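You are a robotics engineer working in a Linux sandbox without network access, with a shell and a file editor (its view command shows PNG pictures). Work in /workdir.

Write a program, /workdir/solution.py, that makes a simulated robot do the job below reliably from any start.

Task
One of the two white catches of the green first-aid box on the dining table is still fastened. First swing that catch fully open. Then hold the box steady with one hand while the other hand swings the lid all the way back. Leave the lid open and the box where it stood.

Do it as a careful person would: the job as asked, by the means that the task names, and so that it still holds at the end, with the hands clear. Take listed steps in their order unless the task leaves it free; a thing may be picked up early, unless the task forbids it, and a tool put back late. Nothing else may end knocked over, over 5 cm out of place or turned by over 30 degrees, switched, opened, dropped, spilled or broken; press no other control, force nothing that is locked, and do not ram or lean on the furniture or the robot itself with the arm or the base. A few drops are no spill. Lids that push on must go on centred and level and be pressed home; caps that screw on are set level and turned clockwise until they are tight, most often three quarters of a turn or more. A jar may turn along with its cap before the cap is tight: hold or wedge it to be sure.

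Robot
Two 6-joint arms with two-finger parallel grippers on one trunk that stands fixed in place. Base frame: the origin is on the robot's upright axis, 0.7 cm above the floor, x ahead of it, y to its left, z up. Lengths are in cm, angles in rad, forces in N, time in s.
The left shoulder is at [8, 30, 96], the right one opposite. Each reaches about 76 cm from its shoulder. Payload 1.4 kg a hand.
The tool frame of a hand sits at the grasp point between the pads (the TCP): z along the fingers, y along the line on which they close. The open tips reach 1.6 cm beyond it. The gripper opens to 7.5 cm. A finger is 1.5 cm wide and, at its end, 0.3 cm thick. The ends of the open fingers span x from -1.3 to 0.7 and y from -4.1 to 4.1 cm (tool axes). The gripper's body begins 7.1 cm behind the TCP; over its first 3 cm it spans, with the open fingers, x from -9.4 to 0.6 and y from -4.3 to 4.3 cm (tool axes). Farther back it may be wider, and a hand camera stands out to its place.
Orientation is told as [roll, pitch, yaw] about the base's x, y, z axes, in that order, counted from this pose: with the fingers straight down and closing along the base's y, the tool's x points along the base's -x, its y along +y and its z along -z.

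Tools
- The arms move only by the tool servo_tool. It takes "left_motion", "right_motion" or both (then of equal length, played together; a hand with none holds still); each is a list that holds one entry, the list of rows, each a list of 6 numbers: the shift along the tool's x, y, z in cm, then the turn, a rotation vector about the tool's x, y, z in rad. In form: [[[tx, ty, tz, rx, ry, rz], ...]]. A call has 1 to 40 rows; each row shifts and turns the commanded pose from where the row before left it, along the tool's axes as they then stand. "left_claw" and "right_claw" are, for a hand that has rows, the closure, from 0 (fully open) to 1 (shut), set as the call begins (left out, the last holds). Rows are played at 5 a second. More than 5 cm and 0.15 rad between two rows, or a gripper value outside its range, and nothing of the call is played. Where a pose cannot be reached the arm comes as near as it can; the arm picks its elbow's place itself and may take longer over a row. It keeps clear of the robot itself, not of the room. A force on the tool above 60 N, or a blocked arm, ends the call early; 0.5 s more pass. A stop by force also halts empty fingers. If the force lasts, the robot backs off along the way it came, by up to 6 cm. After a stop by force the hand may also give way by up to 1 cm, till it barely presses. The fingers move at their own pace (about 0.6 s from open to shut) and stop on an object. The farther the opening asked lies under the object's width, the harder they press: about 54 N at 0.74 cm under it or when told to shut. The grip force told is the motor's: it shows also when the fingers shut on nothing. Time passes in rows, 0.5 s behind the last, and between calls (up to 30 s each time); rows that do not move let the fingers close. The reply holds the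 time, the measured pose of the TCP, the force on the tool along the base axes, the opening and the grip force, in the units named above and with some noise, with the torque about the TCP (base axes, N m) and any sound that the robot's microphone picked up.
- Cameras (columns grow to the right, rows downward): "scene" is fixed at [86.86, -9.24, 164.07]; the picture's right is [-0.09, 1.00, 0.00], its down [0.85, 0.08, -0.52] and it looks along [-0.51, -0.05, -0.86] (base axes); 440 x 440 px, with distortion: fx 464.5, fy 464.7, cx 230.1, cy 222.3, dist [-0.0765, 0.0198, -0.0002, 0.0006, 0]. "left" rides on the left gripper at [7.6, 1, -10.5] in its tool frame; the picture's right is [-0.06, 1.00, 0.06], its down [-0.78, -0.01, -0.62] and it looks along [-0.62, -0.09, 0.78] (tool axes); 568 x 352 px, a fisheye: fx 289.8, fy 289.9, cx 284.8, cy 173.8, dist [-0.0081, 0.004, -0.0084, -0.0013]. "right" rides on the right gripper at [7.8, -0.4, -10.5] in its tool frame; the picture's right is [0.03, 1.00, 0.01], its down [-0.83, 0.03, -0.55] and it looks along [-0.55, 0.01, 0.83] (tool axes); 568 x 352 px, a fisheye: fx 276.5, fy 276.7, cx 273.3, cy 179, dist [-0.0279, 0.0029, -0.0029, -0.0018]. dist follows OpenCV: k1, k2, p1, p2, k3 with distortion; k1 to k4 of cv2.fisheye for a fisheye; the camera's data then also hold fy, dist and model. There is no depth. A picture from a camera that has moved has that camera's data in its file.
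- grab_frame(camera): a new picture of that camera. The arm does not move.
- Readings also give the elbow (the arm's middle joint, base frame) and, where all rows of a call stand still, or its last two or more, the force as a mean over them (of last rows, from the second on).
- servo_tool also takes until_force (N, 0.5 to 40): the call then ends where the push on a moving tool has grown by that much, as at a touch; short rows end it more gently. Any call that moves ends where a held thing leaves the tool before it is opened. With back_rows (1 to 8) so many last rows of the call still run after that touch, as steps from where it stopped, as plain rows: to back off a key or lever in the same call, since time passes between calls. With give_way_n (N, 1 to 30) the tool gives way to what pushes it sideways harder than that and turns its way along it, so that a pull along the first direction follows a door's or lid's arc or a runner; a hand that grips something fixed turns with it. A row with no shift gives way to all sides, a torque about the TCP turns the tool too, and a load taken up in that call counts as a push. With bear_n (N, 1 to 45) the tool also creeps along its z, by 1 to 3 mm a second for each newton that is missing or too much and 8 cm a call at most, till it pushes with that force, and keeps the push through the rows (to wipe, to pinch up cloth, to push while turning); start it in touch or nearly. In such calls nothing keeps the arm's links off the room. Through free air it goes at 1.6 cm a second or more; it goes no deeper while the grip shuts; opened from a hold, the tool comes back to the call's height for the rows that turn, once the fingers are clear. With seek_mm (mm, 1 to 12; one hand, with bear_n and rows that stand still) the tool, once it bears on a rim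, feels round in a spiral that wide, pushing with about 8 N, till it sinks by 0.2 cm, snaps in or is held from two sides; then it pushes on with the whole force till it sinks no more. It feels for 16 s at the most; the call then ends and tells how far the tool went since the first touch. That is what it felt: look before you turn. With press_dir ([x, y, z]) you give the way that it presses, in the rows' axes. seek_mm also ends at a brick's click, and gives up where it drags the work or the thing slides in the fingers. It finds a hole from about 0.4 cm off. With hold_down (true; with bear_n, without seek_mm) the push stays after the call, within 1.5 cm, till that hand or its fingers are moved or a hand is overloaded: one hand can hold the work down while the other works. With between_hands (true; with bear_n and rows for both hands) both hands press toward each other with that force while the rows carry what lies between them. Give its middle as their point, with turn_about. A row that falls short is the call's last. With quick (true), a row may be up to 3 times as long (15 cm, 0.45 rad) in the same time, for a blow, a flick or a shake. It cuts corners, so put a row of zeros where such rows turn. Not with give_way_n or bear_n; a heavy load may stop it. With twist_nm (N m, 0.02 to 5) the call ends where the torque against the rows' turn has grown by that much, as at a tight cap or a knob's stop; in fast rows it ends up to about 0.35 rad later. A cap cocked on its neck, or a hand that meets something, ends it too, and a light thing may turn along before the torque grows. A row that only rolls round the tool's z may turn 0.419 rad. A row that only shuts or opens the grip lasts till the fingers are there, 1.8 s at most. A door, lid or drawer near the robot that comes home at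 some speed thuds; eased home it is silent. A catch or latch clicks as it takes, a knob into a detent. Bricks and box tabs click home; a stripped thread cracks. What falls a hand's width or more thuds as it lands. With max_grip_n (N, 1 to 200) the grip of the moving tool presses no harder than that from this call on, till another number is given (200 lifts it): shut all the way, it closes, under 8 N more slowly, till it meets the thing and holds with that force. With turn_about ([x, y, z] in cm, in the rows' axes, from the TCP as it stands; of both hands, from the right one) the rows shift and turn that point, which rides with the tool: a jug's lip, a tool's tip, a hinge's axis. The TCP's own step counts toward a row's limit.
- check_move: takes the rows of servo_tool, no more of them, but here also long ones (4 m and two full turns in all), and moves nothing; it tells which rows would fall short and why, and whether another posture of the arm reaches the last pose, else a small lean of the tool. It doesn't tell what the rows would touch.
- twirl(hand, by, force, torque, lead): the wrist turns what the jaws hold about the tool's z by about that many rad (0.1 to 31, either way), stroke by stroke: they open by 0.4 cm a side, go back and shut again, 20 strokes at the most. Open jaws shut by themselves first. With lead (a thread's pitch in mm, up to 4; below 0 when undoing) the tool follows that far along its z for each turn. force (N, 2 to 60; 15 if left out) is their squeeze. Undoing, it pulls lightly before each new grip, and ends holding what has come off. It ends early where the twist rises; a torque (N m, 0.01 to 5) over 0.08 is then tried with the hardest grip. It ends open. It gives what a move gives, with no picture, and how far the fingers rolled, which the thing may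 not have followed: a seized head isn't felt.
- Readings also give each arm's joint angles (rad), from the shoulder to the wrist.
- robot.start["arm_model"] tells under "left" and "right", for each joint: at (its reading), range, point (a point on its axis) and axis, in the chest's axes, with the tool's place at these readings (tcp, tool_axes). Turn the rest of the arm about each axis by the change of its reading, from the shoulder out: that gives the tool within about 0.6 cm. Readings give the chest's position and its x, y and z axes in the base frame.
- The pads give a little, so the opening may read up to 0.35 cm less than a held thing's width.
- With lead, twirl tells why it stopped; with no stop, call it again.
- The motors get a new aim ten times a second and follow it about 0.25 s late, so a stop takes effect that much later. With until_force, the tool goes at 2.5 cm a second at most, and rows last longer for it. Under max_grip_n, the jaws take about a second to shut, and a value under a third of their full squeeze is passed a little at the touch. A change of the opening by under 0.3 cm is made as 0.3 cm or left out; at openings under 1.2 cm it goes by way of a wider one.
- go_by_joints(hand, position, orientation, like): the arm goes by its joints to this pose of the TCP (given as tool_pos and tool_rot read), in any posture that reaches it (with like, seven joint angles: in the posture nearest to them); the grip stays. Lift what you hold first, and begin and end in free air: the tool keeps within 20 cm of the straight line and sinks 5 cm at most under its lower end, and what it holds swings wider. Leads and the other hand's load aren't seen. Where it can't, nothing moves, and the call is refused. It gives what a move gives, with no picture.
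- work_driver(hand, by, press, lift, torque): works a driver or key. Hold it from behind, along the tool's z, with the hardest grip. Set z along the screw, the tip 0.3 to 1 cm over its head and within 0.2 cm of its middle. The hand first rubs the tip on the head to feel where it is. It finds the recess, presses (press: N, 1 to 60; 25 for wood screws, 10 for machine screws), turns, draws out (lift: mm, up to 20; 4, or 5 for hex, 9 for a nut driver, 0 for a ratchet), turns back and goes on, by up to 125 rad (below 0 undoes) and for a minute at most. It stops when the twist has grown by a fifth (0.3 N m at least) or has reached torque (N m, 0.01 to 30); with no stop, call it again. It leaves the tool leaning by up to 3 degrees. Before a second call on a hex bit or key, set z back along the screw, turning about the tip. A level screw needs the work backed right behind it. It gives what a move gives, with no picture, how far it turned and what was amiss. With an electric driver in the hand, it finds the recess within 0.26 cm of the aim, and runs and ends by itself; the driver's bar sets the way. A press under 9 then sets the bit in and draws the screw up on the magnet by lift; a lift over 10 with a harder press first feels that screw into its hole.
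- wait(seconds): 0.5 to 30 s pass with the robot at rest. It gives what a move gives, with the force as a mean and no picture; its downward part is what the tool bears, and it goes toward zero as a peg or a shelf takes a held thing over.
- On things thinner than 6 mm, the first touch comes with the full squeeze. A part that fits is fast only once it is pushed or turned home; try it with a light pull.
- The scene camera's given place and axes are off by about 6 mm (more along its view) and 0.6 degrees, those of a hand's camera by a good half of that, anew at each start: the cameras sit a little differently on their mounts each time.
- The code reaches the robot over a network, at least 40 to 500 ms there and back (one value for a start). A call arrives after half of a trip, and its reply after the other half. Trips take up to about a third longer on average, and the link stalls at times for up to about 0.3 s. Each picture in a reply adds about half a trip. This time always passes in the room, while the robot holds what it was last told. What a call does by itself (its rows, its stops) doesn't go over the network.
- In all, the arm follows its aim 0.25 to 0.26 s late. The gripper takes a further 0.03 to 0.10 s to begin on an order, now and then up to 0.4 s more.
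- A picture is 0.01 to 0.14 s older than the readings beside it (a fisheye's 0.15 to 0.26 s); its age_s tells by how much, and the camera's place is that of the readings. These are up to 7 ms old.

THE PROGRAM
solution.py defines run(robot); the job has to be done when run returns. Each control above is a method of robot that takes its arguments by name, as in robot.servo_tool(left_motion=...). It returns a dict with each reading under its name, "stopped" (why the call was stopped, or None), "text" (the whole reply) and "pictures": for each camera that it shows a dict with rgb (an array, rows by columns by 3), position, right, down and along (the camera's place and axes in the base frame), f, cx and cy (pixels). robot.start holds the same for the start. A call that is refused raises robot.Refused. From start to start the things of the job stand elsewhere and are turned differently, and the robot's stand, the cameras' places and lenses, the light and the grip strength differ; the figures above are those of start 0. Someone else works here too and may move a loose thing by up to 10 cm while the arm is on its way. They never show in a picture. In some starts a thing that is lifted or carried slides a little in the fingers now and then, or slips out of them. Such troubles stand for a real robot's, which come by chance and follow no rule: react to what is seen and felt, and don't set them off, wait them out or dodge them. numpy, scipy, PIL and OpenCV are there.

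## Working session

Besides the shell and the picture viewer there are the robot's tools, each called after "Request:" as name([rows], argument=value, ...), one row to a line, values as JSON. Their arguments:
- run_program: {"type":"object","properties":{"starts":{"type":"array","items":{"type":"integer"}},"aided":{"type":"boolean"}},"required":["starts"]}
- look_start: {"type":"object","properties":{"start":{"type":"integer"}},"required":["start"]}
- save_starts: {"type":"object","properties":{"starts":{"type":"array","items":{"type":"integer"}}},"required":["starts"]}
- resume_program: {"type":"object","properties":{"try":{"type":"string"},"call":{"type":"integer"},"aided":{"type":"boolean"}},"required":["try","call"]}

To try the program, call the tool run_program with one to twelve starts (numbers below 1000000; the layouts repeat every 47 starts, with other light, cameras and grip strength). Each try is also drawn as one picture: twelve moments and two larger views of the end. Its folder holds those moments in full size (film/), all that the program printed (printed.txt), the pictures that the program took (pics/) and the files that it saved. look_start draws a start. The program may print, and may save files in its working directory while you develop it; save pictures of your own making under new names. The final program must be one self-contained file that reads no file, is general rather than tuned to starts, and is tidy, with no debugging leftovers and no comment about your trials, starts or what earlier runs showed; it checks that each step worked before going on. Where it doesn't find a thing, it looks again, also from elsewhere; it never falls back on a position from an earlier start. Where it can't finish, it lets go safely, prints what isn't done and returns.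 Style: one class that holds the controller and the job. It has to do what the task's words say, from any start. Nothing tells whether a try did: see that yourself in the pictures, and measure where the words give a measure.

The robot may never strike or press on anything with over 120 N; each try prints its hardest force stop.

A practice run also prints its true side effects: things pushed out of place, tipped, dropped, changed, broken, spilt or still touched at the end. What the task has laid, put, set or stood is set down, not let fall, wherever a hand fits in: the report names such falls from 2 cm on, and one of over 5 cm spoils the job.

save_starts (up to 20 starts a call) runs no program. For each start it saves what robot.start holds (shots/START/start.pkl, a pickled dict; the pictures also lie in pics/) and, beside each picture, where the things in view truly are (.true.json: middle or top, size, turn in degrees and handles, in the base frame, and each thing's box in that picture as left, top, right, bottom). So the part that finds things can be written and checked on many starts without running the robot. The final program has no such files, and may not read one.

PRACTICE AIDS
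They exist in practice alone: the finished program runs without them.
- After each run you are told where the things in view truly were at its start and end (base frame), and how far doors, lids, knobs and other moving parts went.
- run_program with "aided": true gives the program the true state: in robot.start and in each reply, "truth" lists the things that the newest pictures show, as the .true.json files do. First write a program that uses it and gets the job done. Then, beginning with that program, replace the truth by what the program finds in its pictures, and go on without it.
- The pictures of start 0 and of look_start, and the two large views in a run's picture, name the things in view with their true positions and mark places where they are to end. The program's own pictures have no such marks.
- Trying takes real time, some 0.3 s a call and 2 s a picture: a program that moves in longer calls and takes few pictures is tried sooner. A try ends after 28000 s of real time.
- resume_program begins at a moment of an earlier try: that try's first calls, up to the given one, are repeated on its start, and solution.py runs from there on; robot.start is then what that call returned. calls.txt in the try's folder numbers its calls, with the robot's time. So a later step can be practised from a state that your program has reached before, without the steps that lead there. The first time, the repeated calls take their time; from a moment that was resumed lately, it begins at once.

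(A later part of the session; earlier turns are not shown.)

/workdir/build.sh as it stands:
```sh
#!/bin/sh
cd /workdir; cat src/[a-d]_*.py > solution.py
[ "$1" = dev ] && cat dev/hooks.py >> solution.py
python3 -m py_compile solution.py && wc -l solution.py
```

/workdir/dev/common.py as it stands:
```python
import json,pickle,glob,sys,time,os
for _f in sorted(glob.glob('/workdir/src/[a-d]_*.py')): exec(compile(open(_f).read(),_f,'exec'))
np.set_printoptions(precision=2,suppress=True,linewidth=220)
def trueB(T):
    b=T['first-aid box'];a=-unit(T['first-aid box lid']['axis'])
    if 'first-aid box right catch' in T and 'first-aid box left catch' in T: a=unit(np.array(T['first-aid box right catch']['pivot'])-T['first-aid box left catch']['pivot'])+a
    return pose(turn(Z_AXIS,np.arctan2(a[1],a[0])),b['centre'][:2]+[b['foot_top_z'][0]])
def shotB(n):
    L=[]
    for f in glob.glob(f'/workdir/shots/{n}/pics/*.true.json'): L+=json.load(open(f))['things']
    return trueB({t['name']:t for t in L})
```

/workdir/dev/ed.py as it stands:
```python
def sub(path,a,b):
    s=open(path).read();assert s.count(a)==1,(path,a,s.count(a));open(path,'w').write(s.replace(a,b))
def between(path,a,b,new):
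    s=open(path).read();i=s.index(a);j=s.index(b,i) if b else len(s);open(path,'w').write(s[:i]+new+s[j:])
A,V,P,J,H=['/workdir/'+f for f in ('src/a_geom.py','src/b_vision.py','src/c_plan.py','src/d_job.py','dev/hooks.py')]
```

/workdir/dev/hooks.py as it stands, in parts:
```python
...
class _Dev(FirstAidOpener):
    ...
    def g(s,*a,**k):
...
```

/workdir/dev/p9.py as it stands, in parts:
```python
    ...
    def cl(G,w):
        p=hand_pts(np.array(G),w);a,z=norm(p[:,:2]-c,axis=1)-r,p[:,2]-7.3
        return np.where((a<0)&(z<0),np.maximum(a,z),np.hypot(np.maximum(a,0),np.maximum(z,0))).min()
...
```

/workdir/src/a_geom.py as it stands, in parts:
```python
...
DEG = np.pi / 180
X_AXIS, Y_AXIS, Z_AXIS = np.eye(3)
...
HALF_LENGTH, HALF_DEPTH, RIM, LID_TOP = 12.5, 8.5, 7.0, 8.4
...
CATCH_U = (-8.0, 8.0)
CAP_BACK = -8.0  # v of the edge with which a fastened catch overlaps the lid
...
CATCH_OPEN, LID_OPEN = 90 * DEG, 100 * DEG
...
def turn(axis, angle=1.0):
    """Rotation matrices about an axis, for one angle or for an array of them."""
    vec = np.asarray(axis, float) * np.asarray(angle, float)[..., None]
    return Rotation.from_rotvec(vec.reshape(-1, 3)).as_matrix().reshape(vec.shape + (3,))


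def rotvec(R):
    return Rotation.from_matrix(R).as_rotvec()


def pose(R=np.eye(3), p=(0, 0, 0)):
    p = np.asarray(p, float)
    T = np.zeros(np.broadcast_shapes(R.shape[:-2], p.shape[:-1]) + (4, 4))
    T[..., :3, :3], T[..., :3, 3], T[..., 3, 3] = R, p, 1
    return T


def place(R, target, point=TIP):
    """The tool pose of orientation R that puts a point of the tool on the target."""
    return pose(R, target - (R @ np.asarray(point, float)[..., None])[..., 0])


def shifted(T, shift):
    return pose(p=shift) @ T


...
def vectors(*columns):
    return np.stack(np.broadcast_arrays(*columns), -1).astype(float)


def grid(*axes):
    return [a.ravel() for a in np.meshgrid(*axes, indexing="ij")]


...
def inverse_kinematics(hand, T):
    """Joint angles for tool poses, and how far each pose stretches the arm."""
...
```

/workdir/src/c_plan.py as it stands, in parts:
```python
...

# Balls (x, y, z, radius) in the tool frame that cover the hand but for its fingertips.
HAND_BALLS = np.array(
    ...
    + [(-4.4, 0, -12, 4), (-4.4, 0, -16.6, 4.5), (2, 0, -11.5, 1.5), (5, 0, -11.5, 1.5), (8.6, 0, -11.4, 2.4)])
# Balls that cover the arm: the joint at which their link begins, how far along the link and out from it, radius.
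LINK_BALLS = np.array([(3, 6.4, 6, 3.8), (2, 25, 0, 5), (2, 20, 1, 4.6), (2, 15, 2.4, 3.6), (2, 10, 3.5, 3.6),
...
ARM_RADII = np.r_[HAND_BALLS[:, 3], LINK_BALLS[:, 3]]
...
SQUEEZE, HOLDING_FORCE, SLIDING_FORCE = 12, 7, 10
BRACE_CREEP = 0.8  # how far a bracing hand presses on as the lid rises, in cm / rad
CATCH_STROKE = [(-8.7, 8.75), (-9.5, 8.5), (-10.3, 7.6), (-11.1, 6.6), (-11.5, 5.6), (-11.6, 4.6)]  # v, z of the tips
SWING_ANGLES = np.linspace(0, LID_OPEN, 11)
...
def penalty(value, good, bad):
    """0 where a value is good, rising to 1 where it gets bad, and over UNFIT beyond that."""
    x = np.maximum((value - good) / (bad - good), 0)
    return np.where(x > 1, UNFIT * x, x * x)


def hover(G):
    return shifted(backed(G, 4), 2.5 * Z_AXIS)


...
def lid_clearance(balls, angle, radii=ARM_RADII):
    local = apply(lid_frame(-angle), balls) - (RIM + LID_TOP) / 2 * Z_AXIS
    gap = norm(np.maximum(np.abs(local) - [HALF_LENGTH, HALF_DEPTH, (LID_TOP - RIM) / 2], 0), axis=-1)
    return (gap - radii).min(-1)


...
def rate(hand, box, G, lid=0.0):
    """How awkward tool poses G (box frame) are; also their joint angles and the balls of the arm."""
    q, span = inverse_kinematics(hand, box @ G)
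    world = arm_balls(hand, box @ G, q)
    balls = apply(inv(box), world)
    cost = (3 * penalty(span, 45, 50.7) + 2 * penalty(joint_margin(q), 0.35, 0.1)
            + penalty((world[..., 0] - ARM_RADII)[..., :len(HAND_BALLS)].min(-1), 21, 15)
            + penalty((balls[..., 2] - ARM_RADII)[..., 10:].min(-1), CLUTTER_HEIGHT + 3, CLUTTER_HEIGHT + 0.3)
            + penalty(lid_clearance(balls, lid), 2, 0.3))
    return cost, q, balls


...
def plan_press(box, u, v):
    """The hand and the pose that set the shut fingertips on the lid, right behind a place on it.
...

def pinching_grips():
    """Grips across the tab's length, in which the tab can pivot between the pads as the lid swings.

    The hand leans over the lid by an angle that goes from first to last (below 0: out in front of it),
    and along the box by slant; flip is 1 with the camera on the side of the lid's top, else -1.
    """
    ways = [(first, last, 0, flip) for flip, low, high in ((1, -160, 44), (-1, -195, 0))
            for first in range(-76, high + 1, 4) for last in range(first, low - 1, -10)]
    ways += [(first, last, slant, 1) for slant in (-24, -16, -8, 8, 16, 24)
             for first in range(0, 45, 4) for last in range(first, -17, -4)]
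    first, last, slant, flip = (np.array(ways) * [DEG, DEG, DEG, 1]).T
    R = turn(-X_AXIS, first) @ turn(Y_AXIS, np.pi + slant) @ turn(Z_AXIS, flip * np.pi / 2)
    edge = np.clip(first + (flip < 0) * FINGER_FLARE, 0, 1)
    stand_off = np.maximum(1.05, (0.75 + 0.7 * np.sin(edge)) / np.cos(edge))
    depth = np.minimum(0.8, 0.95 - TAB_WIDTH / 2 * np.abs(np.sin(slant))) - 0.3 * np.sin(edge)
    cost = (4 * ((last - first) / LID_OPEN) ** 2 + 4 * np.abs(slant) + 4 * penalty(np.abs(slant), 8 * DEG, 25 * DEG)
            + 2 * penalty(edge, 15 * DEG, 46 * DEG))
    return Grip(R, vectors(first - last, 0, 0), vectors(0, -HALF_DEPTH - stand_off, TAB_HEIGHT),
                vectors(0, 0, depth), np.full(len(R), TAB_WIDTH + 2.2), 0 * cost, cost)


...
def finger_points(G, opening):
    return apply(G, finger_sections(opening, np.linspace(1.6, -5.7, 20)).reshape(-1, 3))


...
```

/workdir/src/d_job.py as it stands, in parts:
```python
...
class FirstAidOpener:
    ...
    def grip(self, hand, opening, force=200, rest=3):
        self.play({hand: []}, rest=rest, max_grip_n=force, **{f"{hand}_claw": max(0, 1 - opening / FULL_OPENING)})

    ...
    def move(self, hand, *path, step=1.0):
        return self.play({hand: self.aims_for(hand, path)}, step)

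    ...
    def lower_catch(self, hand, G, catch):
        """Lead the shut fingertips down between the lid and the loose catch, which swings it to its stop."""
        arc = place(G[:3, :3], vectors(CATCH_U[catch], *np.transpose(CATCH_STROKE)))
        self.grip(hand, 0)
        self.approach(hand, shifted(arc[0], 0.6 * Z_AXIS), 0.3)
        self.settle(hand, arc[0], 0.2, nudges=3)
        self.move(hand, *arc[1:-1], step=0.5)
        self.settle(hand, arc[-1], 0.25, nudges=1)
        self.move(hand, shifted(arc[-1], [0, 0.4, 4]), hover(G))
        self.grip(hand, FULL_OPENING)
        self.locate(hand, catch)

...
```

```bash
cd /workdir && python3 - <<'E'
exec(open('dev/ed.py').read())
sub(P,'def pinching_grips():','''def plan_stroke(hand, box, G, catch):
    """Poses, turned as little from G as may be, that lead the shut fingertips down along a loose catch."""
    twist = vectors(*grid(np.arange(-15, 16, 5), np.arange(-15, 16, 5), np.arange(-50, 51, 10))) * DEG
    arcs = place((G[:3, :3] @ turn(twist))[:, None], vectors(CATCH_U[catch], *np.transpose(CATCH_STROKE)))
    room = lid_clearance(finger_points(arcs[:, -1], 0), 0, 0)
    cost = rate(hand, box, arcs)[0].max(1) + penalty(room, 1, 0.2) + 2 * (twist ** 2).sum(1)
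    return arcs[cost.argmin()]


def pinching_grips():''')
sub(J,'''        arc = place(G[:3, :3], vectors(CATCH_U[catch], *np.transpose(CATCH_STROKE)))
        self.grip(hand, 0)
''','''        arc = plan_stroke(hand, self.box, G, catch)
        self.grip(hand, 0)
        self.move(hand, hover(arc[0]))
''')
sub(J,'''        self.move(hand, shifted(arc[-1], [0, 0.4, 4]), hover(G))''','''        self.move(hand, shifted(arc[-1], [0, 0.4, 4]), hover(arc[0]))''')
E
cat > dev/q6.py <<'E'
exec(open('/workdir/dev/common.py').read())
for n in range(40):
    B=shotB(n)
    if n==18: B=B@pose(p=[3.2,-.9,0])
    h,G=plan_press(B,-8,CAP_BACK);a=plan_stroke(h,B,G,0)
    c,q,balls=rate(h,B,a);tw=rotvec(G[:3,:3].T@a[0,:3,:3])/DEG
    if np.abs(tw).max()>6 or c.max()>2: print(n,(tw).round()+0,'cost %.1f'%c.max(),'span %.1f'%inverse_kinematics(h,B@a)[1].max(),'cam',balls[-1,14]-[0,0,2.4],'clear %.1f'%lid_clearance(balls[-1],0),'finger %.1f'%lid_clearance(finger_points(a[-1],0),0,0))
E
python3 dev/q6.py; dev/L 032_start12 52 80 | cut -c1-150 | grep -E "^ [0-9]+ [0-9.]+ l|^[a-z]"
```

```text
0 [-15.   5.  10.] cost 0.2 span 35.7 cam [-18.55 -10.51  13.55] clear 1.2 finger 1.6
1 [ 15.  10. -20.] cost 0.5 span 47.2 cam [  5.4  -12.56  10.  ] clear 1.5 finger 2.1
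2 [ 15.   5. -20.] cost 1.0 span 47.3 cam [  6.05 -12.42   8.78] clear 1.2 finger 1.9
3 [-15.   5.  10.] cost 0.1 span 36.4 cam [-20.18 -14.99  11.22] clear 1.4 finger 2.0
4 [ 15.  10. -10.] cost 0.3 span 45.8 cam [  4.47 -11.31  11.45] clear 1.1 finger 1.6
5 [ 10. -10.  50.] cost 1411.8 span 49.8 cam [  3.78 -17.91  10.11] clear -0.4 finger 0.0
6 [-15.   5.  10.] cost 0.2 span 44.6 cam [-18.15 -10.41  13.9 ] clear 1.2 finger 1.6
7 [15.  0.  0.] cost 2.3 span 48.0 cam [  6.07 -13.27   8.57] clear 0.4 finger 1.4
8 [ -5. -10. -40.] cost 1641.2 span 49.5 cam [-21.27 -15.8    9.09] clear -0.8 finger 0.0
9 [-10. -10.   0.] cost 1.0 span 45.6 cam [-21.28 -11.49  10.26] clear 0.4 finger 1.0
10 [-10. -10.   0.] cost 1.1 span 46.7 cam [-21.28 -11.49  10.26] clear 0.4 finger 1.0
11 [-15.  -5.  10.] cost 0.5 span 45.1 cam [-21.26 -11.04  10.28] clear 0.9 finger 1.4
12 [-5.  0. 20.] cost 3.3 span 49.4 cam [-21.63  -7.88   8.66] clear 0.4 finger 0.5
13 [ 15.  10. -50.] cost 0.5 span 47.2 cam [  5.64 -10.16   9.48] clear 1.5 finger 2.6
14 [-15.   5.  10.] cost 0.2 span 45.4 cam [-18.15 -10.41  13.9 ] clear 1.2 finger 1.6
15 [ 15.   5. -10.] cost 0.4 span 46.5 cam [  4.94 -11.3   10.78] clear 1.0 finger 1.5
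16 [ -5.   5. -50.] cost 4.2 span 50.2 cam [ 2.4  -2.07  8.7 ] clear 0.3 finger 0.2
17 [ 15.  10. -40.] cost 0.5 span 47.4 cam [  5.86 -11.34   9.21] clear 1.9 finger 2.5
18 [-5.  0. 40.] cost 1883.6 span 48.2 cam [  5.56 -13.13   9.62] clear -1.2 finger 0.0
19 [15.  0.  0.] cost 2.6 span 48.3 cam [  6.07 -13.27   8.57] clear 0.4 finger 1.4
20 [-5.  0. 20.] cost 3.8 span 50.3 cam [-21.37  -7.75   9.11] clear 0.5 finger 0.5
21 [ 5. 10. 10.] cost 1360.7 span 50.3 cam [-3.61 -8.88 16.85] clear -0.3 finger 0.3
22 [ 15.   5. -10.] cost 0.8 span 47.3 cam [  5.7  -12.65   9.43] clear 0.9 finger 1.7
23 [-10.   0.  10.] cost 0.7 span 46.3 cam [-20.79  -9.93  10.85] clear 0.7 finger 1.0
24 [-15.   5.  10.] cost 0.2 span 35.1 cam [-20.32 -12.25  11.64] clear 1.3 finger 1.8
25 [-10.  -5.   0.] cost 1.5 span 46.8 cam [-21.65 -11.76   9.6 ] clear 0.3 finger 1.0
26 [-15.  15.  30.] cost 1882.5 span 46.1 cam [ 3.54 -5.89 10.88] clear -1.2 finger 0.0
27 [-15.   5.  10.] cost 1.1 span 47.7 cam [-21.81 -13.77   8.97] clear 0.9 finger 1.9
28 [-10.  -5.  10.] cost 1.0 span 46.0 cam [-21.51 -10.08   9.72] clear 0.5 finger 0.9
29 [-15.   0.  10.] cost 0.2 span 44.5 cam [-19.49 -10.58  12.6 ] clear 1.2 finger 1.5
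30 [-15.  10.  10.] cost 0.3 span 46.5 cam [-20.47 -11.31  11.45] clear 1.1 finger 1.6
31 [-15.  -5.  10.] cost 0.3 span 43.9 cam [-18.56 -10.12  13.49] clear 1.2 finger 1.5
32 [-10.  10. -30.] cost 1192.3 span 50.4 cam [ 2.77 -2.5   8.73] clear -0.0 finger 0.0
33 [10.  5. 50.] cost 3.7 span 49.9 cam [-17.46  -1.07   8.59] clear 0.5 finger 0.0
34 [-5. -5.  0.] cost 3.3 span 50.2 cam [-18.02  -8.99  13.78] clear 0.4 finger 0.6
35 [ 15. -10.  40.] cost 1.6 span 46.3 cam [  3.43 -19.98   8.56] clear 0.6 finger 0.2
36 [15. 10.  0.] cost 0.4 span 47.0 cam [  3.96 -17.78   9.96] clear 1.3 finger 1.6
37 [-15.   0.  10.] cost 0.2 span 44.9 cam [-19.49 -10.58  12.6 ] clear 1.2 finger 1.5
38 [-15.  10.  30.] cost 1882.8 span 46.6 cam [ 5.03 -7.86  9.78] clear -1.2 finger 0.0
39 [ -5. -10.   0.] cost 0.8 span 45.6 cam [-19.01  -9.62  12.97] clear 0.5 finger 0.7
brace_box left
 54 102.1 l [-0.22 11.69 9.54] dq [2 13 9 -15 -6 4] F [0 0 2] w 7.5 0N lid[-0.0] 
 57 104.7 l [0.54 13.63 7.69] dq [3 11 4 -7 -2 1] F [-1 0 2] w 0.0 37N lid[-0.0] 
 58 106.8 l [0.02 9.66 3.97] dq [3 12 -11 -7 3 6] F [-4 3 5] w 0.0 37N lid[-0.0] 
 60 109.0 l [-0.01 8.72 3.51] dq [5 8 -17 1 3 6] F [-3 2 1] w 0.0 37N lid[-0.0] 
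carry_lid right 1.7802358370342162 0.061086523819801536
 63 117.2 l [0.03 8.51 3.29] dq [6 6 -10 -14 4 8] F [-4 3 2] w 0.0 37N lid[18.6] box [0. -0.2 0.] 0 0
 66 125.5 l [-0.08 8.61 2.94] dq [8 1 -5 -29 7 10] F [-5 3 2] w 0.0 37N lid[41.3] box [0.1 -0.4 0.] 0 0
 69 133.7 l [-0. 8.29 2.99] dq [10 0 1 -34 8 11] F [-5 2 2] w 0.0 37N lid[65.9] box [0.4 -0.8 0.] 1 0
 72 142.0 l [0.05 7.99 3.44] dq [10 1 11 -31 8 11] F [-4 3 2] w 0.0 37N lid[93.9] box [0.3 -1.5 0.] 0 0
 75 145.9 l [0.09 8.68 3.38] dq [12 0 13 -37 8 12] F [-5 2 2] w 0.0 37N lid[100.0] box [0.4 -1.6 0.] 0 0
withdraw right
put_back left
withdraw left
 80 163.0 l [0.02 14.47 8.25] dq [5 -26 35 -4 -1 -5] F [3 -2 -2] w 0.0 37N lid[100.0] box [0.3 -1.7 0.] 0 0
```

```bash
cd /workdir && python3 - <<'E'
exec(open('dev/ed.py').read())
sub(P,'''    room = lid_clearance(finger_points(arcs[:, -1], 0), 0, 0)
    cost = rate(hand, box, arcs)[0].max(1) + penalty(room, 1, 0.2) + 2 * (twist ** 2).sum(1)
    return arcs[cost.argmin()]
''','''    cost, _, balls = rate(hand, box, arcs, LID_OPEN)
    room = np.minimum(lid_clearance(finger_points(arcs[:, -1], 0), 0, 0),
                      lid_clearance(balls[:, -1, FINGER_BALLS:], 0, ARM_RADII[FINGER_BALLS:]))
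    return arcs[(cost.max(1) + 3 * penalty(room, 1.2, 0) + 4 * (twist ** 2).sum(1)).argmin()]
''')
between(P,'# Balls (x, y, z, radius)','# Balls that cover the arm','''# Balls (x, y, z, radius) in the tool frame that cover the open fingers' roots, the gripper, the wrist and the camera.
HAND_BALLS = np.array(
    [(x, y, -4.5, 1.2) for x in (-0.5, -4.2) for y in (-2.6, 2.6)]
    + [(x, y, -8.6, 2) for x in (-1.2, -4.4, -7.6) for y in (-3, 3)]
    + [(-4.4, 0, -12, 4), (-4.4, 0, -16.6, 4.5), (2, 0, -11.5, 1.5), (5, 0, -11.5, 1.5), (8.6, 0, -11.4, 2.4)])
FINGER_BALLS, GRIPPER_BALLS = 4, 10
''')
sub(P,'[..., 10:].min(-1)','[..., GRIPPER_BALLS:].min(-1)')
sub(P,'(-10.3, 7.6), (-11.1, 6.6), (-11.5, 5.6), (-11.6, 4.6)]','(-10.4, 7.6), (-11.3, 6.7), (-11.8, 5.7), (-12, 4.7)]')
sub(P,'BRACE_CREEP = 0.8','BRACE_CREEP = 0.55')
E
sed -i 's/if np.abs(tw).max()>6 or c.max()>2:/c=rate(h,B,a,LID_OPEN)[0]\n    if np.abs(tw).max()>16 or c.max()>2:/; s/lid_clearance(balls\[-1\],0)/lid_clearance(balls[-1,4:],0,ARM_RADII[4:])/' dev/q6.py; python3 dev/q6.py; cat dev/p9.py | head -40
```

```text
5 [-10.   5.  20.] cost 0.4 span 45.9 cam [ 5.52 -9.18  9.41] clear 0.5 finger 0.0
8 [ 10.   5. -20.] cost 0.6 span 46.5 cam [-21.5   -8.94   9.34] clear 0.3 finger 0.0
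13 [10.  5.  0.] cost 2.2 span 49.9 cam [  5.8  -15.84   8.31] clear 3.3 finger 1.9
18 [ 0.  0. 30.] cost 3.3 span 50.5 cam [  5.8  -13.56   9.25] clear 0.1 finger 0.0
26 [-5.  5. 10.] cost 3.9 span 50.4 cam [ 5.21 -7.36  9.03] clear 0.6 finger 0.0
33 [ -5.   0. -10.] cost 2.7 span 50.1 cam [-21.61 -12.3    9.78] clear 2.6 finger 0.7
38 [-5.  0. 20.] cost 2.2 span 48.6 cam [  6.24 -10.5    8.32] clear 0.2 finger 0.0
exec(open('/workdir/dev/common.py').read())
from multiprocessing import Pool
def things(n):
    L=[]
    for f in glob.glob(f'/workdir/shots/{n}/pics/*.true.json'): L+=json.load(open(f))['things']
    return L
def hand_pts(G,w):
    f=finger_sections(w,np.linspace(1.6,-7.2,25));f=np.concatenate([np.linspace(f[:,:,i],f[:,:,i+2],8) for i in (0,1)]).reshape(-1,3)
    return apply(G,np.r_[f,vectors(*grid(np.linspace(-9.4,.6,10),np.linspace(-4.3,4.3,9),[-7.1,-10.1]))]).reshape(-1,3)
def one(n):
    B=shotB(n);b=[t for t in things(n) if t['name']=='fruit bowl']
    if not b: return '%d nobowl'%n
    c=apply(inv(B),b[0]['centre'])[:2];r=b[0]['size'][0]/2
    def cl(G,w):
        p=hand_pts(np.array(G),w);a,z=norm(p[:,:2]-c,axis=1)-r,p[:,2]-7.3
        return np.where((a<0)&(z<0),np.maximum(a,z),np.hypot(np.maximum(a,0),np.maximum(z,0))).min()
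    h,G=plan_press(B,-8,CAP_BACK);o=[cl(place(G[:3,:3],vectors(-8,*np.transpose(CATCH_STROKE))),0)]
    p=plan_lid(B)
    if p:
        sw,g,ho,hold=p;G=tab_pose(g,0)
        o+=[cl([G,shifted(G,[0,-1.3,.3]),shifted(hover(G),-Y_AXIS)],g.width+2.2),min(cl([hold.brace,shifted(hold.brace,.8*hold.normal)],0),cl([hold.rim],hold.opening),cl([hover(hold.brace)],7.5))]
    return '%d r%.1f at%s %s'%(n,r,c.round(),np.round(o,1)) if min(o)<3 else ''
with Pool(2) as P: print(*filter(None,P.map(one,range(40))),sep='\n')
```

```bash
cd /workdir && python3 - <<'E'
exec(open('dev/ed.py').read())
sub(P,'''    room = np.minimum(lid_clearance(finger_points(arcs[:, -1], 0), 0, 0),
                      lid_clearance(balls[:, -1, FINGER_BALLS:], 0, ARM_RADII[FINGER_BALLS:]))
    return arcs[(cost.max(1) + 3 * penalty(room, 1.2, 0) + 4 * (twist ** 2).sum(1)).argmin()]
''','''    _, v, z = np.moveaxis(finger_points(arcs[:, -1], 0), -1, 0)
    room = np.minimum(np.maximum(-HALF_DEPTH - v, z - LID_TOP).min(1),
                      lid_clearance(balls[:, -1, FINGER_BALLS:], 0, ARM_RADII[FINGER_BALLS:]) - 1)
    return arcs[(cost.max(1) + 8 * penalty(room, 0.8, -0.6) + 4 * (twist ** 2).sum(1)).argmin()]
''')
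sub('dev/p9.py',"cl(place(G[:3,:3],vectors(-8,*np.transpose(CATCH_STROKE))),0)","cl(plan_stroke(h,B,G,0),0)")
sub('dev/p9.py',"cl([G,shifted(G,[0,-1.3,.3]),shifted(hover(G),-Y_AXIS)],g.width+2.2)","cl([G,shifted(G,[0,-2.3,0] if g.slide else [0,-1.3,.3]),shifted(hover(G),-Y_AXIS)],g.opening)")
sub('dev/p9.py',"    if not b: return","    if n==18: B=B@pose(p=[3.2,-.9,0])\n    if not b: return")
E
sed -i "s/lid_clearance(finger_points(a\[-1\],0),0,0)/(lambda p:np.maximum(-8.5-p[:,1],p[:,2]-8.4).min())(finger_points(a[-1],0))/; s/np.abs(tw).max()>16 or c.max()>2/np.abs(tw).max()>12 or c.max()>2 or n in(5,8,26,38,21,32,16)/" dev/q6.py; python3 dev/q6.py; python3 dev/p9.py
```

```text
5 [ 5. -5. 20.] cost 2.9 span 49.6 cam [  6.22 -13.42   8.37] clear 1.6 finger 0.3
8 [  0.   0. -20.] cost 2.2 span 49.4 cam [-21.9  -11.6    9.22] clear 1.3 finger -0.1
13 [10.  5.  0.] cost 2.2 span 49.9 cam [  5.8  -15.84   8.31] clear 3.3 finger 1.6
16 [ 5.  0. 10.] cost 1.8 span 48.9 cam [  5.84 -12.45   9.33] clear 2.4 finger 0.5
17 [15.  5.  0.] cost 1.5 span 49.1 cam [  5.41 -16.94   8.4 ] clear 3.8 finger 1.8
18 [ 0.  0. 20.] cost 3240.9 span 51.2 cam [  6.3  -12.49   8.35] clear 0.4 finger -0.4
21 [ 0. -5.  0.] cost 2.5 span 50.1 cam [ 0.27 -7.5  14.65] clear 2.8 finger 0.3
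26 [ 0.  0. 20.] cost 3226.6 span 51.1 cam [  5.77 -10.15   9.25] clear 0.8 finger -0.5
32 [ 0.  0. 20.] cost 1.4 span 48.2 cam [  5.91 -11.84   9.2 ] clear 1.4 finger -0.0
38 [ 0.  0. 20.] cost 3.2 span 50.3 cam [  6.1  -11.53   8.79] clear 0.8 finger -0.3
0 nobowl
10 nobowl
16 r12.0 at[  7. -32.] [10.4  0.5 22.7]
18 nobowl
19 r12.0 at[ -9. -27.] [ 2.5  3.7 21.4]
26 nobowl
27 nobowl
28 nobowl
29 nobowl
38 nobowl
```

```bash
cd /workdir && ./build.sh dev
```

```text
1381 solution.py
```

Request:
run_program(starts=[65,73,5,38,56,70,62,32], aided=true)

```text
start 65: the program ran to its end; ended at 306 s after 171 calls; force stops 0; side effects: none; picture: runs/033_start65/film.png
truly, at the start (base frame, cm): first-aid box left catch middle [67.5, 1.8, 82.3], turned to 0.0 degrees (shut 0.0, open 90.0); first-aid box middle [57.9, -5.3, 78.4], turned 168.0 degrees; first-aid box lid middle [57.9, -5.2, 82.6], turned to -0.0 degrees (shut 0.0, open 100.0); first-aid box right catch middle [52.4, 7.8, 79.5], turned to 90.0 degrees (shut 0.0, open 90.0); plaster pack middle [51.4, -7.0, 76.5], turned 171.0 degrees; right charger bay spring contact middle [50.9, 62.9, 84.1], slid to -0.0 (shut 0.0, open 0.3); left charger bay spring contact middle [47.1, 67.5, 84.1], slid to -0.0 (shut 0.0, open 0.3); battery charger middle [50.6, 66.5, 83.4], turned -50.0 degrees
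truly, at the end (base frame, cm): first-aid box left catch middle [67.6, 4.9, 79.5], turned to 90.0 degrees (shut 0.0, open 90.0); first-aid box middle [57.5, -5.0, 78.4], turned 169.0 degrees; first-aid box lid middle [55.4, -15.5, 90.6], turned to 100.0 degrees (shut 0.0, open 100.0); battery charger middle [50.6, 66.5, 83.4], turned -50.0 degrees; first-aid box right catch middle [51.9, 8.0, 79.5], turned to 90.0 degrees (shut 0.0, open 90.0); plaster pack middle [51.0, -6.7, 76.5], turned 172.0 degrees; bandage roll middle [61.1, -10.2, 77.8]
truly, parts that move: first-aid box left catch turns from 0 (shut) to 90 (open) degrees: 0 at the start, 0 to 90 on the way, 90 at the end; first-aid box lid turns from 0 (shut) to 100 (open) degrees: -0 at the start, -0 to 100 on the way, 100 at the end; first-aid box right catch turns from 0 (shut) to 90 (open) degrees: 90 at the start, 90 to 90 on the way, 90 at the end; right charger bay spring contact slides from 0 (shut) to 3 (open) mm: -0 at the start, -0 to -0 on the way, -0 at the end; left charger bay spring contact slides from 0 (shut) to 3 (open) mm: -0 at the start, -0 to -0 on the way, -0 at the end; saline bottle flap turns from 0 (shut) to 130 (open) degrees: -0 at the start, -0 to -0 on the way, -0 at the end; saline bottle flap turns from 0 (shut) to 130 (open) degrees: -0 at the start, -0 to -0 on the way, -0 at the end; saline bottle flap turns from 0 (shut) to 130 (open) degrees: -0 at the start, -0 to -0 on the way, -0 at the end
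Done: the catch and the lid are open.
END ang [90.0, 90.0, 100.0] box [ 0.5 -0.2  0. ] 1 0 maxd 3.0 {'draw_nearer': 1, 'pry_catch': 2}

start 73: the program ran to its end; ended at 247 s after 132 calls; force stops 0; side effects: none; picture: runs/033_start73/film.png
truly, at the start (base frame, cm): first-aid box left catch middle [65.8, -5.2, 81.8], turned to 0.0 degrees (shut 0.0, open 90.0); first-aid box middle [53.8, -4.9, 77.9], turned 131.0 degrees; first-aid box lid middle [53.9, -4.9, 82.1], turned to -0.0 degrees (shut 0.0, open 100.0); first-aid box right catch middle [57.4, 8.7, 79.1], turned to 90.0 degrees (shut 0.0, open 90.0); plaster pack middle [47.6, -2.3, 76.0], turned 134.0 degrees; gauze pack middle [53.2, 2.4, 75.4], turned 129.0 degrees; right charger bay spring contact middle [49.9, 68.6, 83.6], slid to -0.0 (shut 0.0, open 0.3); battery charger middle [49.5, 72.3, 82.9], turned -48.0 degrees; draughts piece middle [81.3, -20.7, 76.0], turned 121.0 degrees
truly, at the end (base frame, cm): first-aid box left catch middle [67.7, -3.8, 79.1], turned to 90.0 degrees (shut 0.0, open 90.0); first-aid box middle [53.7, -5.1, 77.9], turned 130.0 degrees; first-aid box lid middle [45.4, -12.0, 90.1], turned to 100.0 degrees (shut 0.0, open 100.0); bandage roll middle [56.1, -14.9, 77.3]; bandage roll middle [53.2, -11.4, 77.3]; first-aid box right catch middle [57.5, 8.5, 79.1], turned to 90.0 degrees (shut 0.0, open 90.0); plaster pack middle [47.5, -2.5, 76.0], turned 133.0 degrees; saline bottle flap middle [63.0, -9.7, 80.0], turned to -0.0 degrees (shut 0.0, open 130.0); saline bottle flap middle [60.8, -7.2, 80.0], turned to -0.0 degrees (shut 0.0, open 130.0); saline bottle middle [62.8, -9.8, 77.3], turned 130.0 degrees; saline bottle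 flap middle [58.7, -4.7, 80.0], turned to -0.0 degrees (shut 0.0, open 130.0); saline bottle middle [60.7, -7.3, 77.3], turned 130.0 degrees
truly, parts that move: first-aid box left catch turns from 0 (shut) to 90 (open) degrees: 0 at the start, 0 to 90 on the way, 90 at the end; first-aid box lid turns from 0 (shut) to 100 (open) degrees: -0 at the start, -0 to 100 on the way, 100 at the end; first-aid box right catch turns from 0 (shut) to 90 (open) degrees: 90 at the start, 90 to 90 on the way, 90 at the end; right charger bay spring contact slides from 0 (shut) to 3 (open) mm: -0 at the start, -0 to -0 on the way, -0 at the end; saline bottle flap turns from 0 (shut) to 130 (open) degrees: -0 at the start, -0 to -0 on the way, -0 at the end; saline bottle flap turns from 0 (shut) to 130 (open) degrees: -0 at the start, -0 to -0 on the way, -0 at the end; saline bottle flap turns from 0 (shut) to 130 (open) degrees: -0 at the start, -0 to -0 on the way, -0 at the end; saline bottle flap turns from 0 (shut) to 130 (open) degrees: -0 at the start, -0 to -0 on the way, -0 at the end
Done: the catch and the lid are open.
END ang [90.0, 90.0, 100.0] box [-0.1  0.2  0. ] -1 0 maxd 0.2 {}

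start 5: the program ran to its end; ended at 189 s after 94 calls; force stops 0; side effects: none; picture: runs/033_start5/film.png
truly, at the start (base frame, cm): first-aid box left catch middle [57.3, 3.3, 82.5], turned to 0.0 degrees (shut 0.0, open 90.0); first-aid box middle [46.7, -2.1, 78.6], turned 159.0 degrees; first-aid box lid middle [46.7, -2.1, 82.8], turned to -0.0 degrees (shut 0.0, open 100.0); first-aid box right catch middle [43.4, 11.6, 79.8], turned to 90.0 degrees (shut 0.0, open 90.0); plaster pack middle [40.0, -2.8, 76.7], turned 162.0 degrees; apple middle [73.0, 18.6, 79.6], turned 112.0 degrees; right charger bay spring contact middle [44.9, 67.4, 84.3], slid to -0.0 (shut 0.0, open 0.3); apple middle [71.9, 11.1, 79.6], turned 172.0 degrees; draughts piece middle [77.3, -24.6, 76.7], turned 127.0 degrees; fruit bowl middle [74.6, 14.5, 78.7], turned 112.0 degrees; draughts piece middle [77.7, -19.4, 76.7], turned 127.0 degrees; battery charger middle [44.5, 71.0, 83.6], turned -49.0 degrees; lemon middle [79.0, 13.9, 79.2], turned -128.0 degrees; draughts piece middle [82.1, -30.2, 76.7], turned 127.0 degrees; draughts piece middle [82.5, -25.0, 76.7], turned 127.0 degrees
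truly, at the end (base frame, cm): first-aid box left catch middle [58.5, 5.8, 79.8], turned to 90.0 degrees (shut 0.0, open 90.0); first-aid box middle [46.8, -2.2, 78.6], turned 159.0 degrees; first-aid box lid middle [42.9, -12.2, 90.8], turned to 100.0 degrees (shut 0.0, open 100.0); first-aid box right catch middle [43.6, 11.6, 79.8], turned to 90.0 degrees (shut 0.0, open 90.0); bandage roll middle [49.4, -7.9, 78.0]; bandage roll middle [53.6, -9.6, 78.0]; gauze pack middle [42.8, 4.0, 76.1], turned 157.0 degrees; plaster pack middle [40.1, -2.8, 76.7], turned 162.0 degrees; saline bottle flap middle [51.0, 0.6, 81.1], turned to -0.0 degrees (shut 0.0, open 130.0)
truly, parts that move: first-aid box left catch turns from 0 (shut) to 90 (open) degrees: 0 at the start, 0 to 90 on the way, 90 at the end; first-aid box lid turns from 0 (shut) to 100 (open) degrees: -0 at the start, -0 to 100 on the way, 100 at the end; first-aid box right catch turns from 0 (shut) to 90 (open) degrees: 90 at the start, 90 to 90 on the way, 90 at the end; right charger bay spring contact slides from 0 (shut) to 3 (open) mm: -0 at the start, -0 to -0 on the way, -0 at the end; saline bottle flap turns from 0 (shut) to 130 (open) degrees: -0 at the start, -0 to -0 on the way, -0 at the end; saline bottle flap turns from 0 (shut) to 130 (open) degrees: -0 at the start, -0 to -0 on the way, -0 at the end; saline bottle flap turns from 0 (shut) to 130 (open) degrees: -0 at the start, -0 to -0 on the way, -0 at the end; saline bottle flap turns from 0 (shut) to 130 (open) degrees: -0 at the start, -0 to -0 on the way, -0 at the end
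Done: the catch and the lid are open.
END ang [90.0, 90.0, 100.0] box [-0.1  0.1  0. ] 0 0 maxd 0.1 {}

start 38: the program ran to its end; ended at 207 s after 113 calls; force stops 0; side effects: none; picture: runs/033_start38/film.png
truly, at the start (base frame, cm): first-aid box left catch middle [66.9, -7.3, 82.4], turned to 0.0 degrees (shut 0.0, open 90.0); first-aid box middle [55.4, -10.7, 78.4], turned 148.0 degrees; first-aid box lid middle [55.5, -10.7, 82.7], turned to -0.0 degrees (shut 0.0, open 100.0); plaster pack middle [48.8, -10.1, 76.5], turned 151.0 degrees; first-aid box right catch middle [54.7, 3.4, 79.6], turned to 90.0 degrees (shut 0.0, open 90.0); right charger bay spring contact middle [53.6, 64.4, 84.2], slid to -0.0 (shut 0.0, open 0.3); left charger bay spring contact middle [49.8, 69.1, 84.2], slid to -0.0 (shut 0.0, open 0.3); battery charger middle [53.3, 68.1, 83.4], turned -52.0 degrees; draughts piece middle [82.9, -27.4, 76.6], turned 127.0 degrees
truly, at the end (base frame, cm): first-aid box left catch middle [69.1, -8.0, 79.6], turned to 90.0 degrees (shut 0.0, open 90.0); first-aid box middle [55.8, -12.6, 78.4], turned 144.0 degrees; first-aid box lid middle [49.6, -21.2, 90.7], turned to 98.8 degrees (shut 0.0, open 100.0); bandage roll middle [56.8, -18.8, 77.8]; bandage roll middle [60.5, -21.5, 77.8]; battery charger middle [53.3, 68.1, 83.4], turned -52.0 degrees; plaster pack middle [49.0, -11.5, 76.5], turned 147.0 degrees; saline bottle flap middle [60.5, -10.9, 81.4], turned to -0.0 degrees (shut 0.0, open 130.0); saline bottle flap middle [63.2, -12.9, 81.4], turned to -0.0 degrees (shut 0.0, open 130.0); battery tray middle [39.6, 78.9, 82.6], turned -52.0 degrees; saline bottle middle [60.4, -11.1,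 78.2], turned 144.0 degrees; saline bottle flap middle [65.9, -14.8, 81.4], turned to -0.0 degrees (shut 0.0, open 130.0); saline bottle middle [63.1, -13.0, 78.2], turned 144.0 degrees; saline bottle middle [65.7, -14.9, 78.2], turned 144.0 degrees; gauze pack middle [53.3, -5.5, 76.0], turned 142.0 degrees
truly, parts that move: first-aid box left catch turns from 0 (shut) to 90 (open) degrees: 0 at the start, 0 to 90 on the way, 90 at the end; first-aid box lid turns from 0 (shut) to 100 (open) degrees: -0 at the start, -0 to 98.8 on the way, 98.8 at the end; first-aid box right catch turns from 0 (shut) to 90 (open) degrees: 90 at the start, 90 to 90 on the way, 90 at the end; right charger bay spring contact slides from 0 (shut) to 3 (open) mm: -0 at the start, -0 to -0 on the way, -0 at the end; left charger bay spring contact slides from 0 (shut) to 3 (open) mm: -0 at the start, -0 to -0 on the way, -0 at the end; saline bottle flap turns from 0 (shut) to 130 (open) degrees: -0 at the start, -0 to -0 on the way, -0 at the end; saline bottle flap turns from 0 (shut) to 130 (open) degrees: -0 at the start, -0 to -0 on the way, -0 at the end; saline bottle flap turns from 0 (shut) to 130 (open) degrees: -0 at the start, -0 to -0 on the way, -0 at the end
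110 stopped in row 6 (left hand): the held thing left the tool; the commanded pose is now the measured one
Not done: the box is not where it stood.
END ang [90.0, 90.0, 98.8] box [-1.3  1.4  0. ] -4 0 maxd 1.9 {}

start 56: the program ran to its end; ended at 183 s after 94 calls; force stops 0; side effects: none; picture: runs/033_start56/film.png
truly, at the start (base frame, cm): first-aid box left catch middle [57.6, -24.1, 82.2], turned to 0.0 degrees (shut 0.0, open 90.0); first-aid box middle [56.8, -12.2, 78.2], turned 46.0 degrees; first-aid box lid middle [56.9, -12.2, 82.5], turned to -0.0 degrees (shut 0.0, open 100.0); bandage roll middle [47.4, -15.6, 77.7]; apple middle [70.5, 23.7, 79.3], turned -170.0 degrees; gauze pack middle [64.1, -10.9, 75.8], turned 44.0 degrees; first-aid box right catch middle [70.7, -14.6, 79.4], turned to 90.0 degrees (shut 0.0, open 90.0); fruit bowl middle [74.8, 24.5, 78.3], turned -170.0 degrees; lemon middle [76.3, 28.6, 78.9], turned -50.0 degrees; apple middle [77.6, 21.1, 79.3], turned -110.0 degrees; battery charger middle [42.5, 69.8, 83.2], turned -48.0 degrees; draughts piece middle [80.2, -24.1, 76.4], turned 132.0 degrees; draughts piece middle [80.1, -18.9, 76.4], turned 132.0 degrees
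truly, at the end (base frame, cm): first-aid box left catch middle [60.5, -26.6, 79.4], turned to 90.0 degrees (shut 0.0, open 90.0); first-aid box middle [57.7, -12.8, 78.2], turned 46.0 degrees; first-aid box lid middle [50.0, -5.3, 90.5], turned to 100.0 degrees (shut 0.0, open 100.0); bandage roll middle [48.3, -16.2, 77.7]; saline bottle middle [56.3, -20.0, 77.7], turned 46.0 degrees; saline bottle flap middle [58.7, -17.7, 80.4], turned to -0.0 degrees (shut 0.0, open 130.0); bandage roll middle [51.4, -12.9, 77.7]; apple middle [70.5, 23.7, 79.3], turned -170.0 degrees
truly, parts that move: first-aid box left catch turns from 0 (shut) to 90 (open) degrees: 0 at the start, 0 to 90 on the way, 90 at the end; first-aid box lid turns from 0 (shut) to 100 (open) degrees: -0 at the start, -0 to 100 on the way, 100 at the end; first-aid box right catch turns from 0 (shut) to 90 (open) degrees: 90 at the start, 90 to 90 on the way, 90 at the end; saline bottle flap turns from 0 (shut) to 130 (open) degrees: -0 at the start, -0 to -0 on the way, -0 at the end
Done: the catch and the lid are open.
END ang [90.0, 90.0, 100.0] box [ 0.2 -1.1  0. ] 0 0 maxd 1.1 {}

start 70: the program ran to its end; ended at 205 s after 115 calls; force stops 0; side effects: none; picture: runs/033_start70/film.png
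truly, at the start (base frame, cm): first-aid box left catch middle [54.3, -9.4, 81.6], turned to 0.0 degrees (shut 0.0, open 90.0); first-aid box middle [54.3, 2.6, 77.6], turned 42.0 degrees; first-aid box lid middle [54.4, 2.5, 81.9], turned to -0.0 degrees (shut 0.0, open 100.0); plaster pack middle [56.8, 8.8, 75.9], turned 45.0 degrees; bandage roll middle [48.1, 2.9, 77.1]; bandage roll middle [44.7, -0.1, 77.1]; apple middle [70.9, 27.8, 78.7], turned 108.0 degrees; apple middle [69.4, 20.3, 78.7], turned 168.0 degrees; fruit bowl middle [72.3, 23.6, 77.7], turned 108.0 degrees; lemon middle [76.6, 22.8, 78.3], turned -132.0 degrees; first-aid box right catch middle [68.1, -0.8, 78.8], turned to 90.0 degrees (shut 0.0, open 90.0); draughts piece middle [75.6, -12.0, 75.8], turned 120.0 degrees; draughts piece middle [79.7, -18.1, 75.8], turned 120.0 degrees
truly, at the end (base frame, cm): first-aid box left catch middle [57.3, -10.0, 78.8], turned to 90.0 degrees (shut 0.0, open 90.0); first-aid box middle [55.6, 4.0, 77.6], turned 41.0 degrees; first-aid box lid middle [48.5, 12.1, 89.9], turned to 100.0 degrees (shut 0.0, open 100.0); saline bottle flap middle [51.0, -5.7, 80.2], turned to -0.0 degrees (shut 0.0, open 130.0); saline bottle middle [50.9, -5.5, 77.2], turned 42.0 degrees; apple middle [70.9, 27.8, 78.7], turned 108.0 degrees; saline bottle flap middle [53.5, -3.4, 80.2], turned to -0.0 degrees (shut 0.0, open 130.0); bandage roll middle [49.4, 4.4, 77.1]; plaster pack middle [58.0, 10.1, 75.9], turned 44.0 degrees; saline bottle middle [53.4, -3.3, 77.2], turned 42.0 degrees; apple middle [69.4, 20.3, 78.7], turned 168.0 degrees; bandage roll middle [45.9, 1.4, 77.1]
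truly, parts that move: first-aid box left catch turns from 0 (shut) to 90 (open) degrees: 0 at the start, 0 to 90 on the way, 90 at the end; first-aid box lid turns from 0 (shut) to 100 (open) degrees: -0 at the start, -0 to 100 on the way, 100 at the end; first-aid box right catch turns from 0 (shut) to 90 (open) degrees: 90 at the start, 90 to 90 on the way, 90 at the end; saline bottle flap turns from 0 (shut) to 130 (open) degrees: -0 at the start, -0 to -0 on the way, -0 at the end; saline bottle flap turns from 0 (shut) to 130 (open) degrees: -0 at the start, -0 to -0 on the way, -0 at the end; saline bottle flap turns from 0 (shut) to 130 (open) degrees: -0 at the start, -0 to -0 on the way, -0 at the end; saline bottle flap turns from 0 (shut) to 130 (open) degrees: -0 at the start, -0 to -0 on the way, -0 at the end; saline bottle flap turns from 0 (shut) to 130 (open) degrees: -0 at the start, -0 to -0 on the way, -0 at the end
Done: the catch and the lid are open.
END ang [90.0, 90.0, 100.0] box [1.9 0.2 0. ] -1 0 maxd 1.9 {}

start 62: the program ran to its end; ended at 163 s after 84 calls; force stops 0; side effects: none; picture: runs/033_start62/film.png
truly, at the start (base frame, cm): first-aid box left catch middle [56.8, 17.0, 83.2], turned to 0.0 degrees (shut 0.0, open 90.0); first-aid box middle [47.0, 10.0, 79.2], turned 167.0 degrees; first-aid box lid middle [47.0, 10.1, 83.4], turned to -0.0 degrees (shut 0.0, open 100.0); first-aid box right catch middle [41.8, 23.2, 80.4], turned to 90.0 degrees (shut 0.0, open 90.0); gauze pack middle [42.1, 15.6, 76.7], turned 165.0 degrees; plaster pack middle [40.5, 8.4, 77.4], turned 170.0 degrees; bandage roll middle [50.4, 4.8, 78.6]; apple middle [74.8, 25.2, 80.3], turned 142.0 degrees; fruit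 bowl middle [78.9, 26.9, 79.3], turned 82.0 degrees; apple middle [79.5, 31.2, 80.3], turned 82.0 degrees; lemon middle [82.4, 24.2, 79.9], turned -158.0 degrees
truly, at the end (base frame, cm): first-aid box left catch middle [57.4, 19.7, 80.4], turned to 90.0 degrees (shut 0.0, open 90.0); first-aid box middle [47.0, 10.1, 79.2], turned 167.0 degrees; first-aid box lid middle [44.7, -0.4, 91.4], turned to 100.0 degrees (shut 0.0, open 100.0); first-aid box right catch middle [41.8, 23.2, 80.4], turned to 90.0 degrees (shut 0.0, open 90.0); gauze pack middle [42.1, 15.6, 76.7], turned 165.0 degrees; saline bottle flap middle [50.8, 13.5, 82.1], turned to -0.0 degrees (shut 0.0, open 130.0); saline bottle middle [50.7, 13.3, 79.0], turned 167.0 degrees; saline bottle flap middle [54.0, 12.8, 82.1], turned to -0.0 degrees (shut 0.0, open 130.0); plaster pack middle [40.5, 8.5, 77.4], turned 170.0 degrees; saline bottle middle [54.0, 12.6, 79.0], turned 167.0 degrees; saline bottle flap middle [57.2, 12.1, 82.1], turned to -0.0 degrees (shut 0.0, open 130.0); saline bottle middle [57.2, 11.9, 79.0], turned 167.0 degrees; battery charger middle [42.9, 76.1, 84.2], turned -47.0 degrees; bandage roll middle [50.4, 4.8, 78.6]; bandage roll middle [54.9, 3.8, 78.6]; apple middle [74.8, 25.2, 80.3], turned 142.0 degrees
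truly, parts that move: first-aid box left catch turns from 0 (shut) to 90 (open) degrees: 0 at the start, 0 to 90 on the way, 90 at the end; first-aid box lid turns from 0 (shut) to 100 (open) degrees: -0 at the start, -0 to 100 on the way, 100 at the end; first-aid box right catch turns from 0 (shut) to 90 (open) degrees: 90 at the start, 90 to 90 on the way, 90 at the end; saline bottle flap turns from 0 (shut) to 130 (open) degrees: -0 at the start, -0 to -0 on the way, -0 at the end; saline bottle flap turns from 0 (shut) to 130 (open) degrees: -0 at the start, -0 to -0 on the way, -0 at the end; saline bottle flap turns from 0 (shut) to 130 (open) degrees: -0 at the start, -0 to -0 on the way, -0 at the end; saline bottle flap turns from 0 (shut) to 130 (open) degrees: -0 at the start, -0 to -0 on the way, -0 at the end
Done: the catch and the lid are open.
END ang [90.0, 90.0, 100.0] box [ 0.  -0.1  0. ] 0 0 maxd 0.1 {}

start 32: the program ran to its end; ended at 294 s after 153 calls; force stops 0; side effects: none; picture: runs/033_start32/film.png
truly, at the start (base frame, cm): first-aid box left catch middle [60.2, 5.5, 83.2], turned to 0.0 degrees (shut 0.0, open 90.0); first-aid box middle [51.5, 13.7, 79.3], turned 89.0 degrees; first-aid box lid middle [51.5, 13.7, 83.5], turned to -0.0 degrees (shut 0.0, open 100.0); first-aid box right catch middle [63.3, 21.5, 80.5], turned to 90.0 degrees (shut 0.0, open 90.0); bandage roll middle [46.9, 4.8, 78.7]; apple middle [79.4, 34.9, 80.3], turned 126.0 degrees; apple middle [80.2, 27.3, 80.3], turned -174.0 degrees; fruit bowl middle [82.0, 31.4, 79.4], turned 126.0 degrees
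truly, at the end (base frame, cm): first-aid box left catch middle [61.5, 7.1, 80.5], turned to 90.0 degrees (shut 0.0, open 90.0); first-aid box middle [49.9, 15.2, 79.3], turned 89.0 degrees; first-aid box lid middle [39.4, 15.4, 91.5], turned to 99.0 degrees (shut 0.0, open 100.0); plaster pack middle [47.0, 21.1, 77.4], turned 92.0 degrees; gauze pack middle [54.4, 21.0, 76.7], turned 87.0 degrees; bandage roll middle [45.5, 10.9, 78.7]; first-aid box right catch middle [61.7, 23.1, 80.5], turned to 90.0 degrees (shut 0.0, open 90.0); saline bottle flap middle [54.1, 11.9, 81.5], turned to -0.0 degrees (shut 0.0, open 130.0); saline bottle middle [54.0, 11.9, 78.7], turned 90.0 degrees; bandage roll middle [45.4, 6.3, 78.7]; saline bottle flap middle [54.1, 8.6, 81.5], turned to -0.0 degrees (shut 0.0, open 130.0); saline bottle middle [53.9, 8.6, 78.7], turned 89.0 degrees; saline bottle flap middle [54.1, 5.3, 81.5], turned to -0.0 degrees (shut 0.0, open 130.0); saline bottle middle [53.9, 5.3, 78.7], turned 89.0 degrees
truly, parts that move: first-aid box left catch turns from 0 (shut) to 90 (open) degrees: 0 at the start, 0 to 90 on the way, 90 at the end; first-aid box lid turns from 0 (shut) to 100 (open) degrees: -0 at the start, -0 to 99 on the way, 99 at the end; first-aid box right catch turns from 0 (shut) to 90 (open) degrees: 90 at the start, 90 to 90 on the way, 90 at the end; saline bottle flap turns from 0 (shut) to 130 (open) degrees: -0 at the start, -0 to -0 on the way, -0 at the end; saline bottle flap turns from 0 (shut) to 130 (open) degrees: -0 at the start, -0 to -0 on the way, -0 at the end; saline bottle flap turns from 0 (shut) to 130 (open) degrees: -0 at the start, -0 to -0 on the way, -0 at the end; saline bottle flap turns from 0 (shut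) to 130 (open) degrees: -0 at the start, -0 to -0 on the way, -0 at the end; saline bottle flap turns from 0 (shut) to 130 (open) degrees: -0 at the start, -0 to -0 on the way, -0 at the end
76 stopped in row 1 (right hand): the held thing left the tool; the commanded pose is now the measured one
Letting go to look again: the fingers do not get the box's wall.
92 heard: thud
138 stopped in row 6 (right hand): the held thing left the tool; the commanded pose is now the measured one
Done: the catch and the lid are open.
END ang [90.0, 90.0, 99.0] box [1.5 1.6 0. ] 0 0 maxd 2.2 {'take_tab': 2}
```

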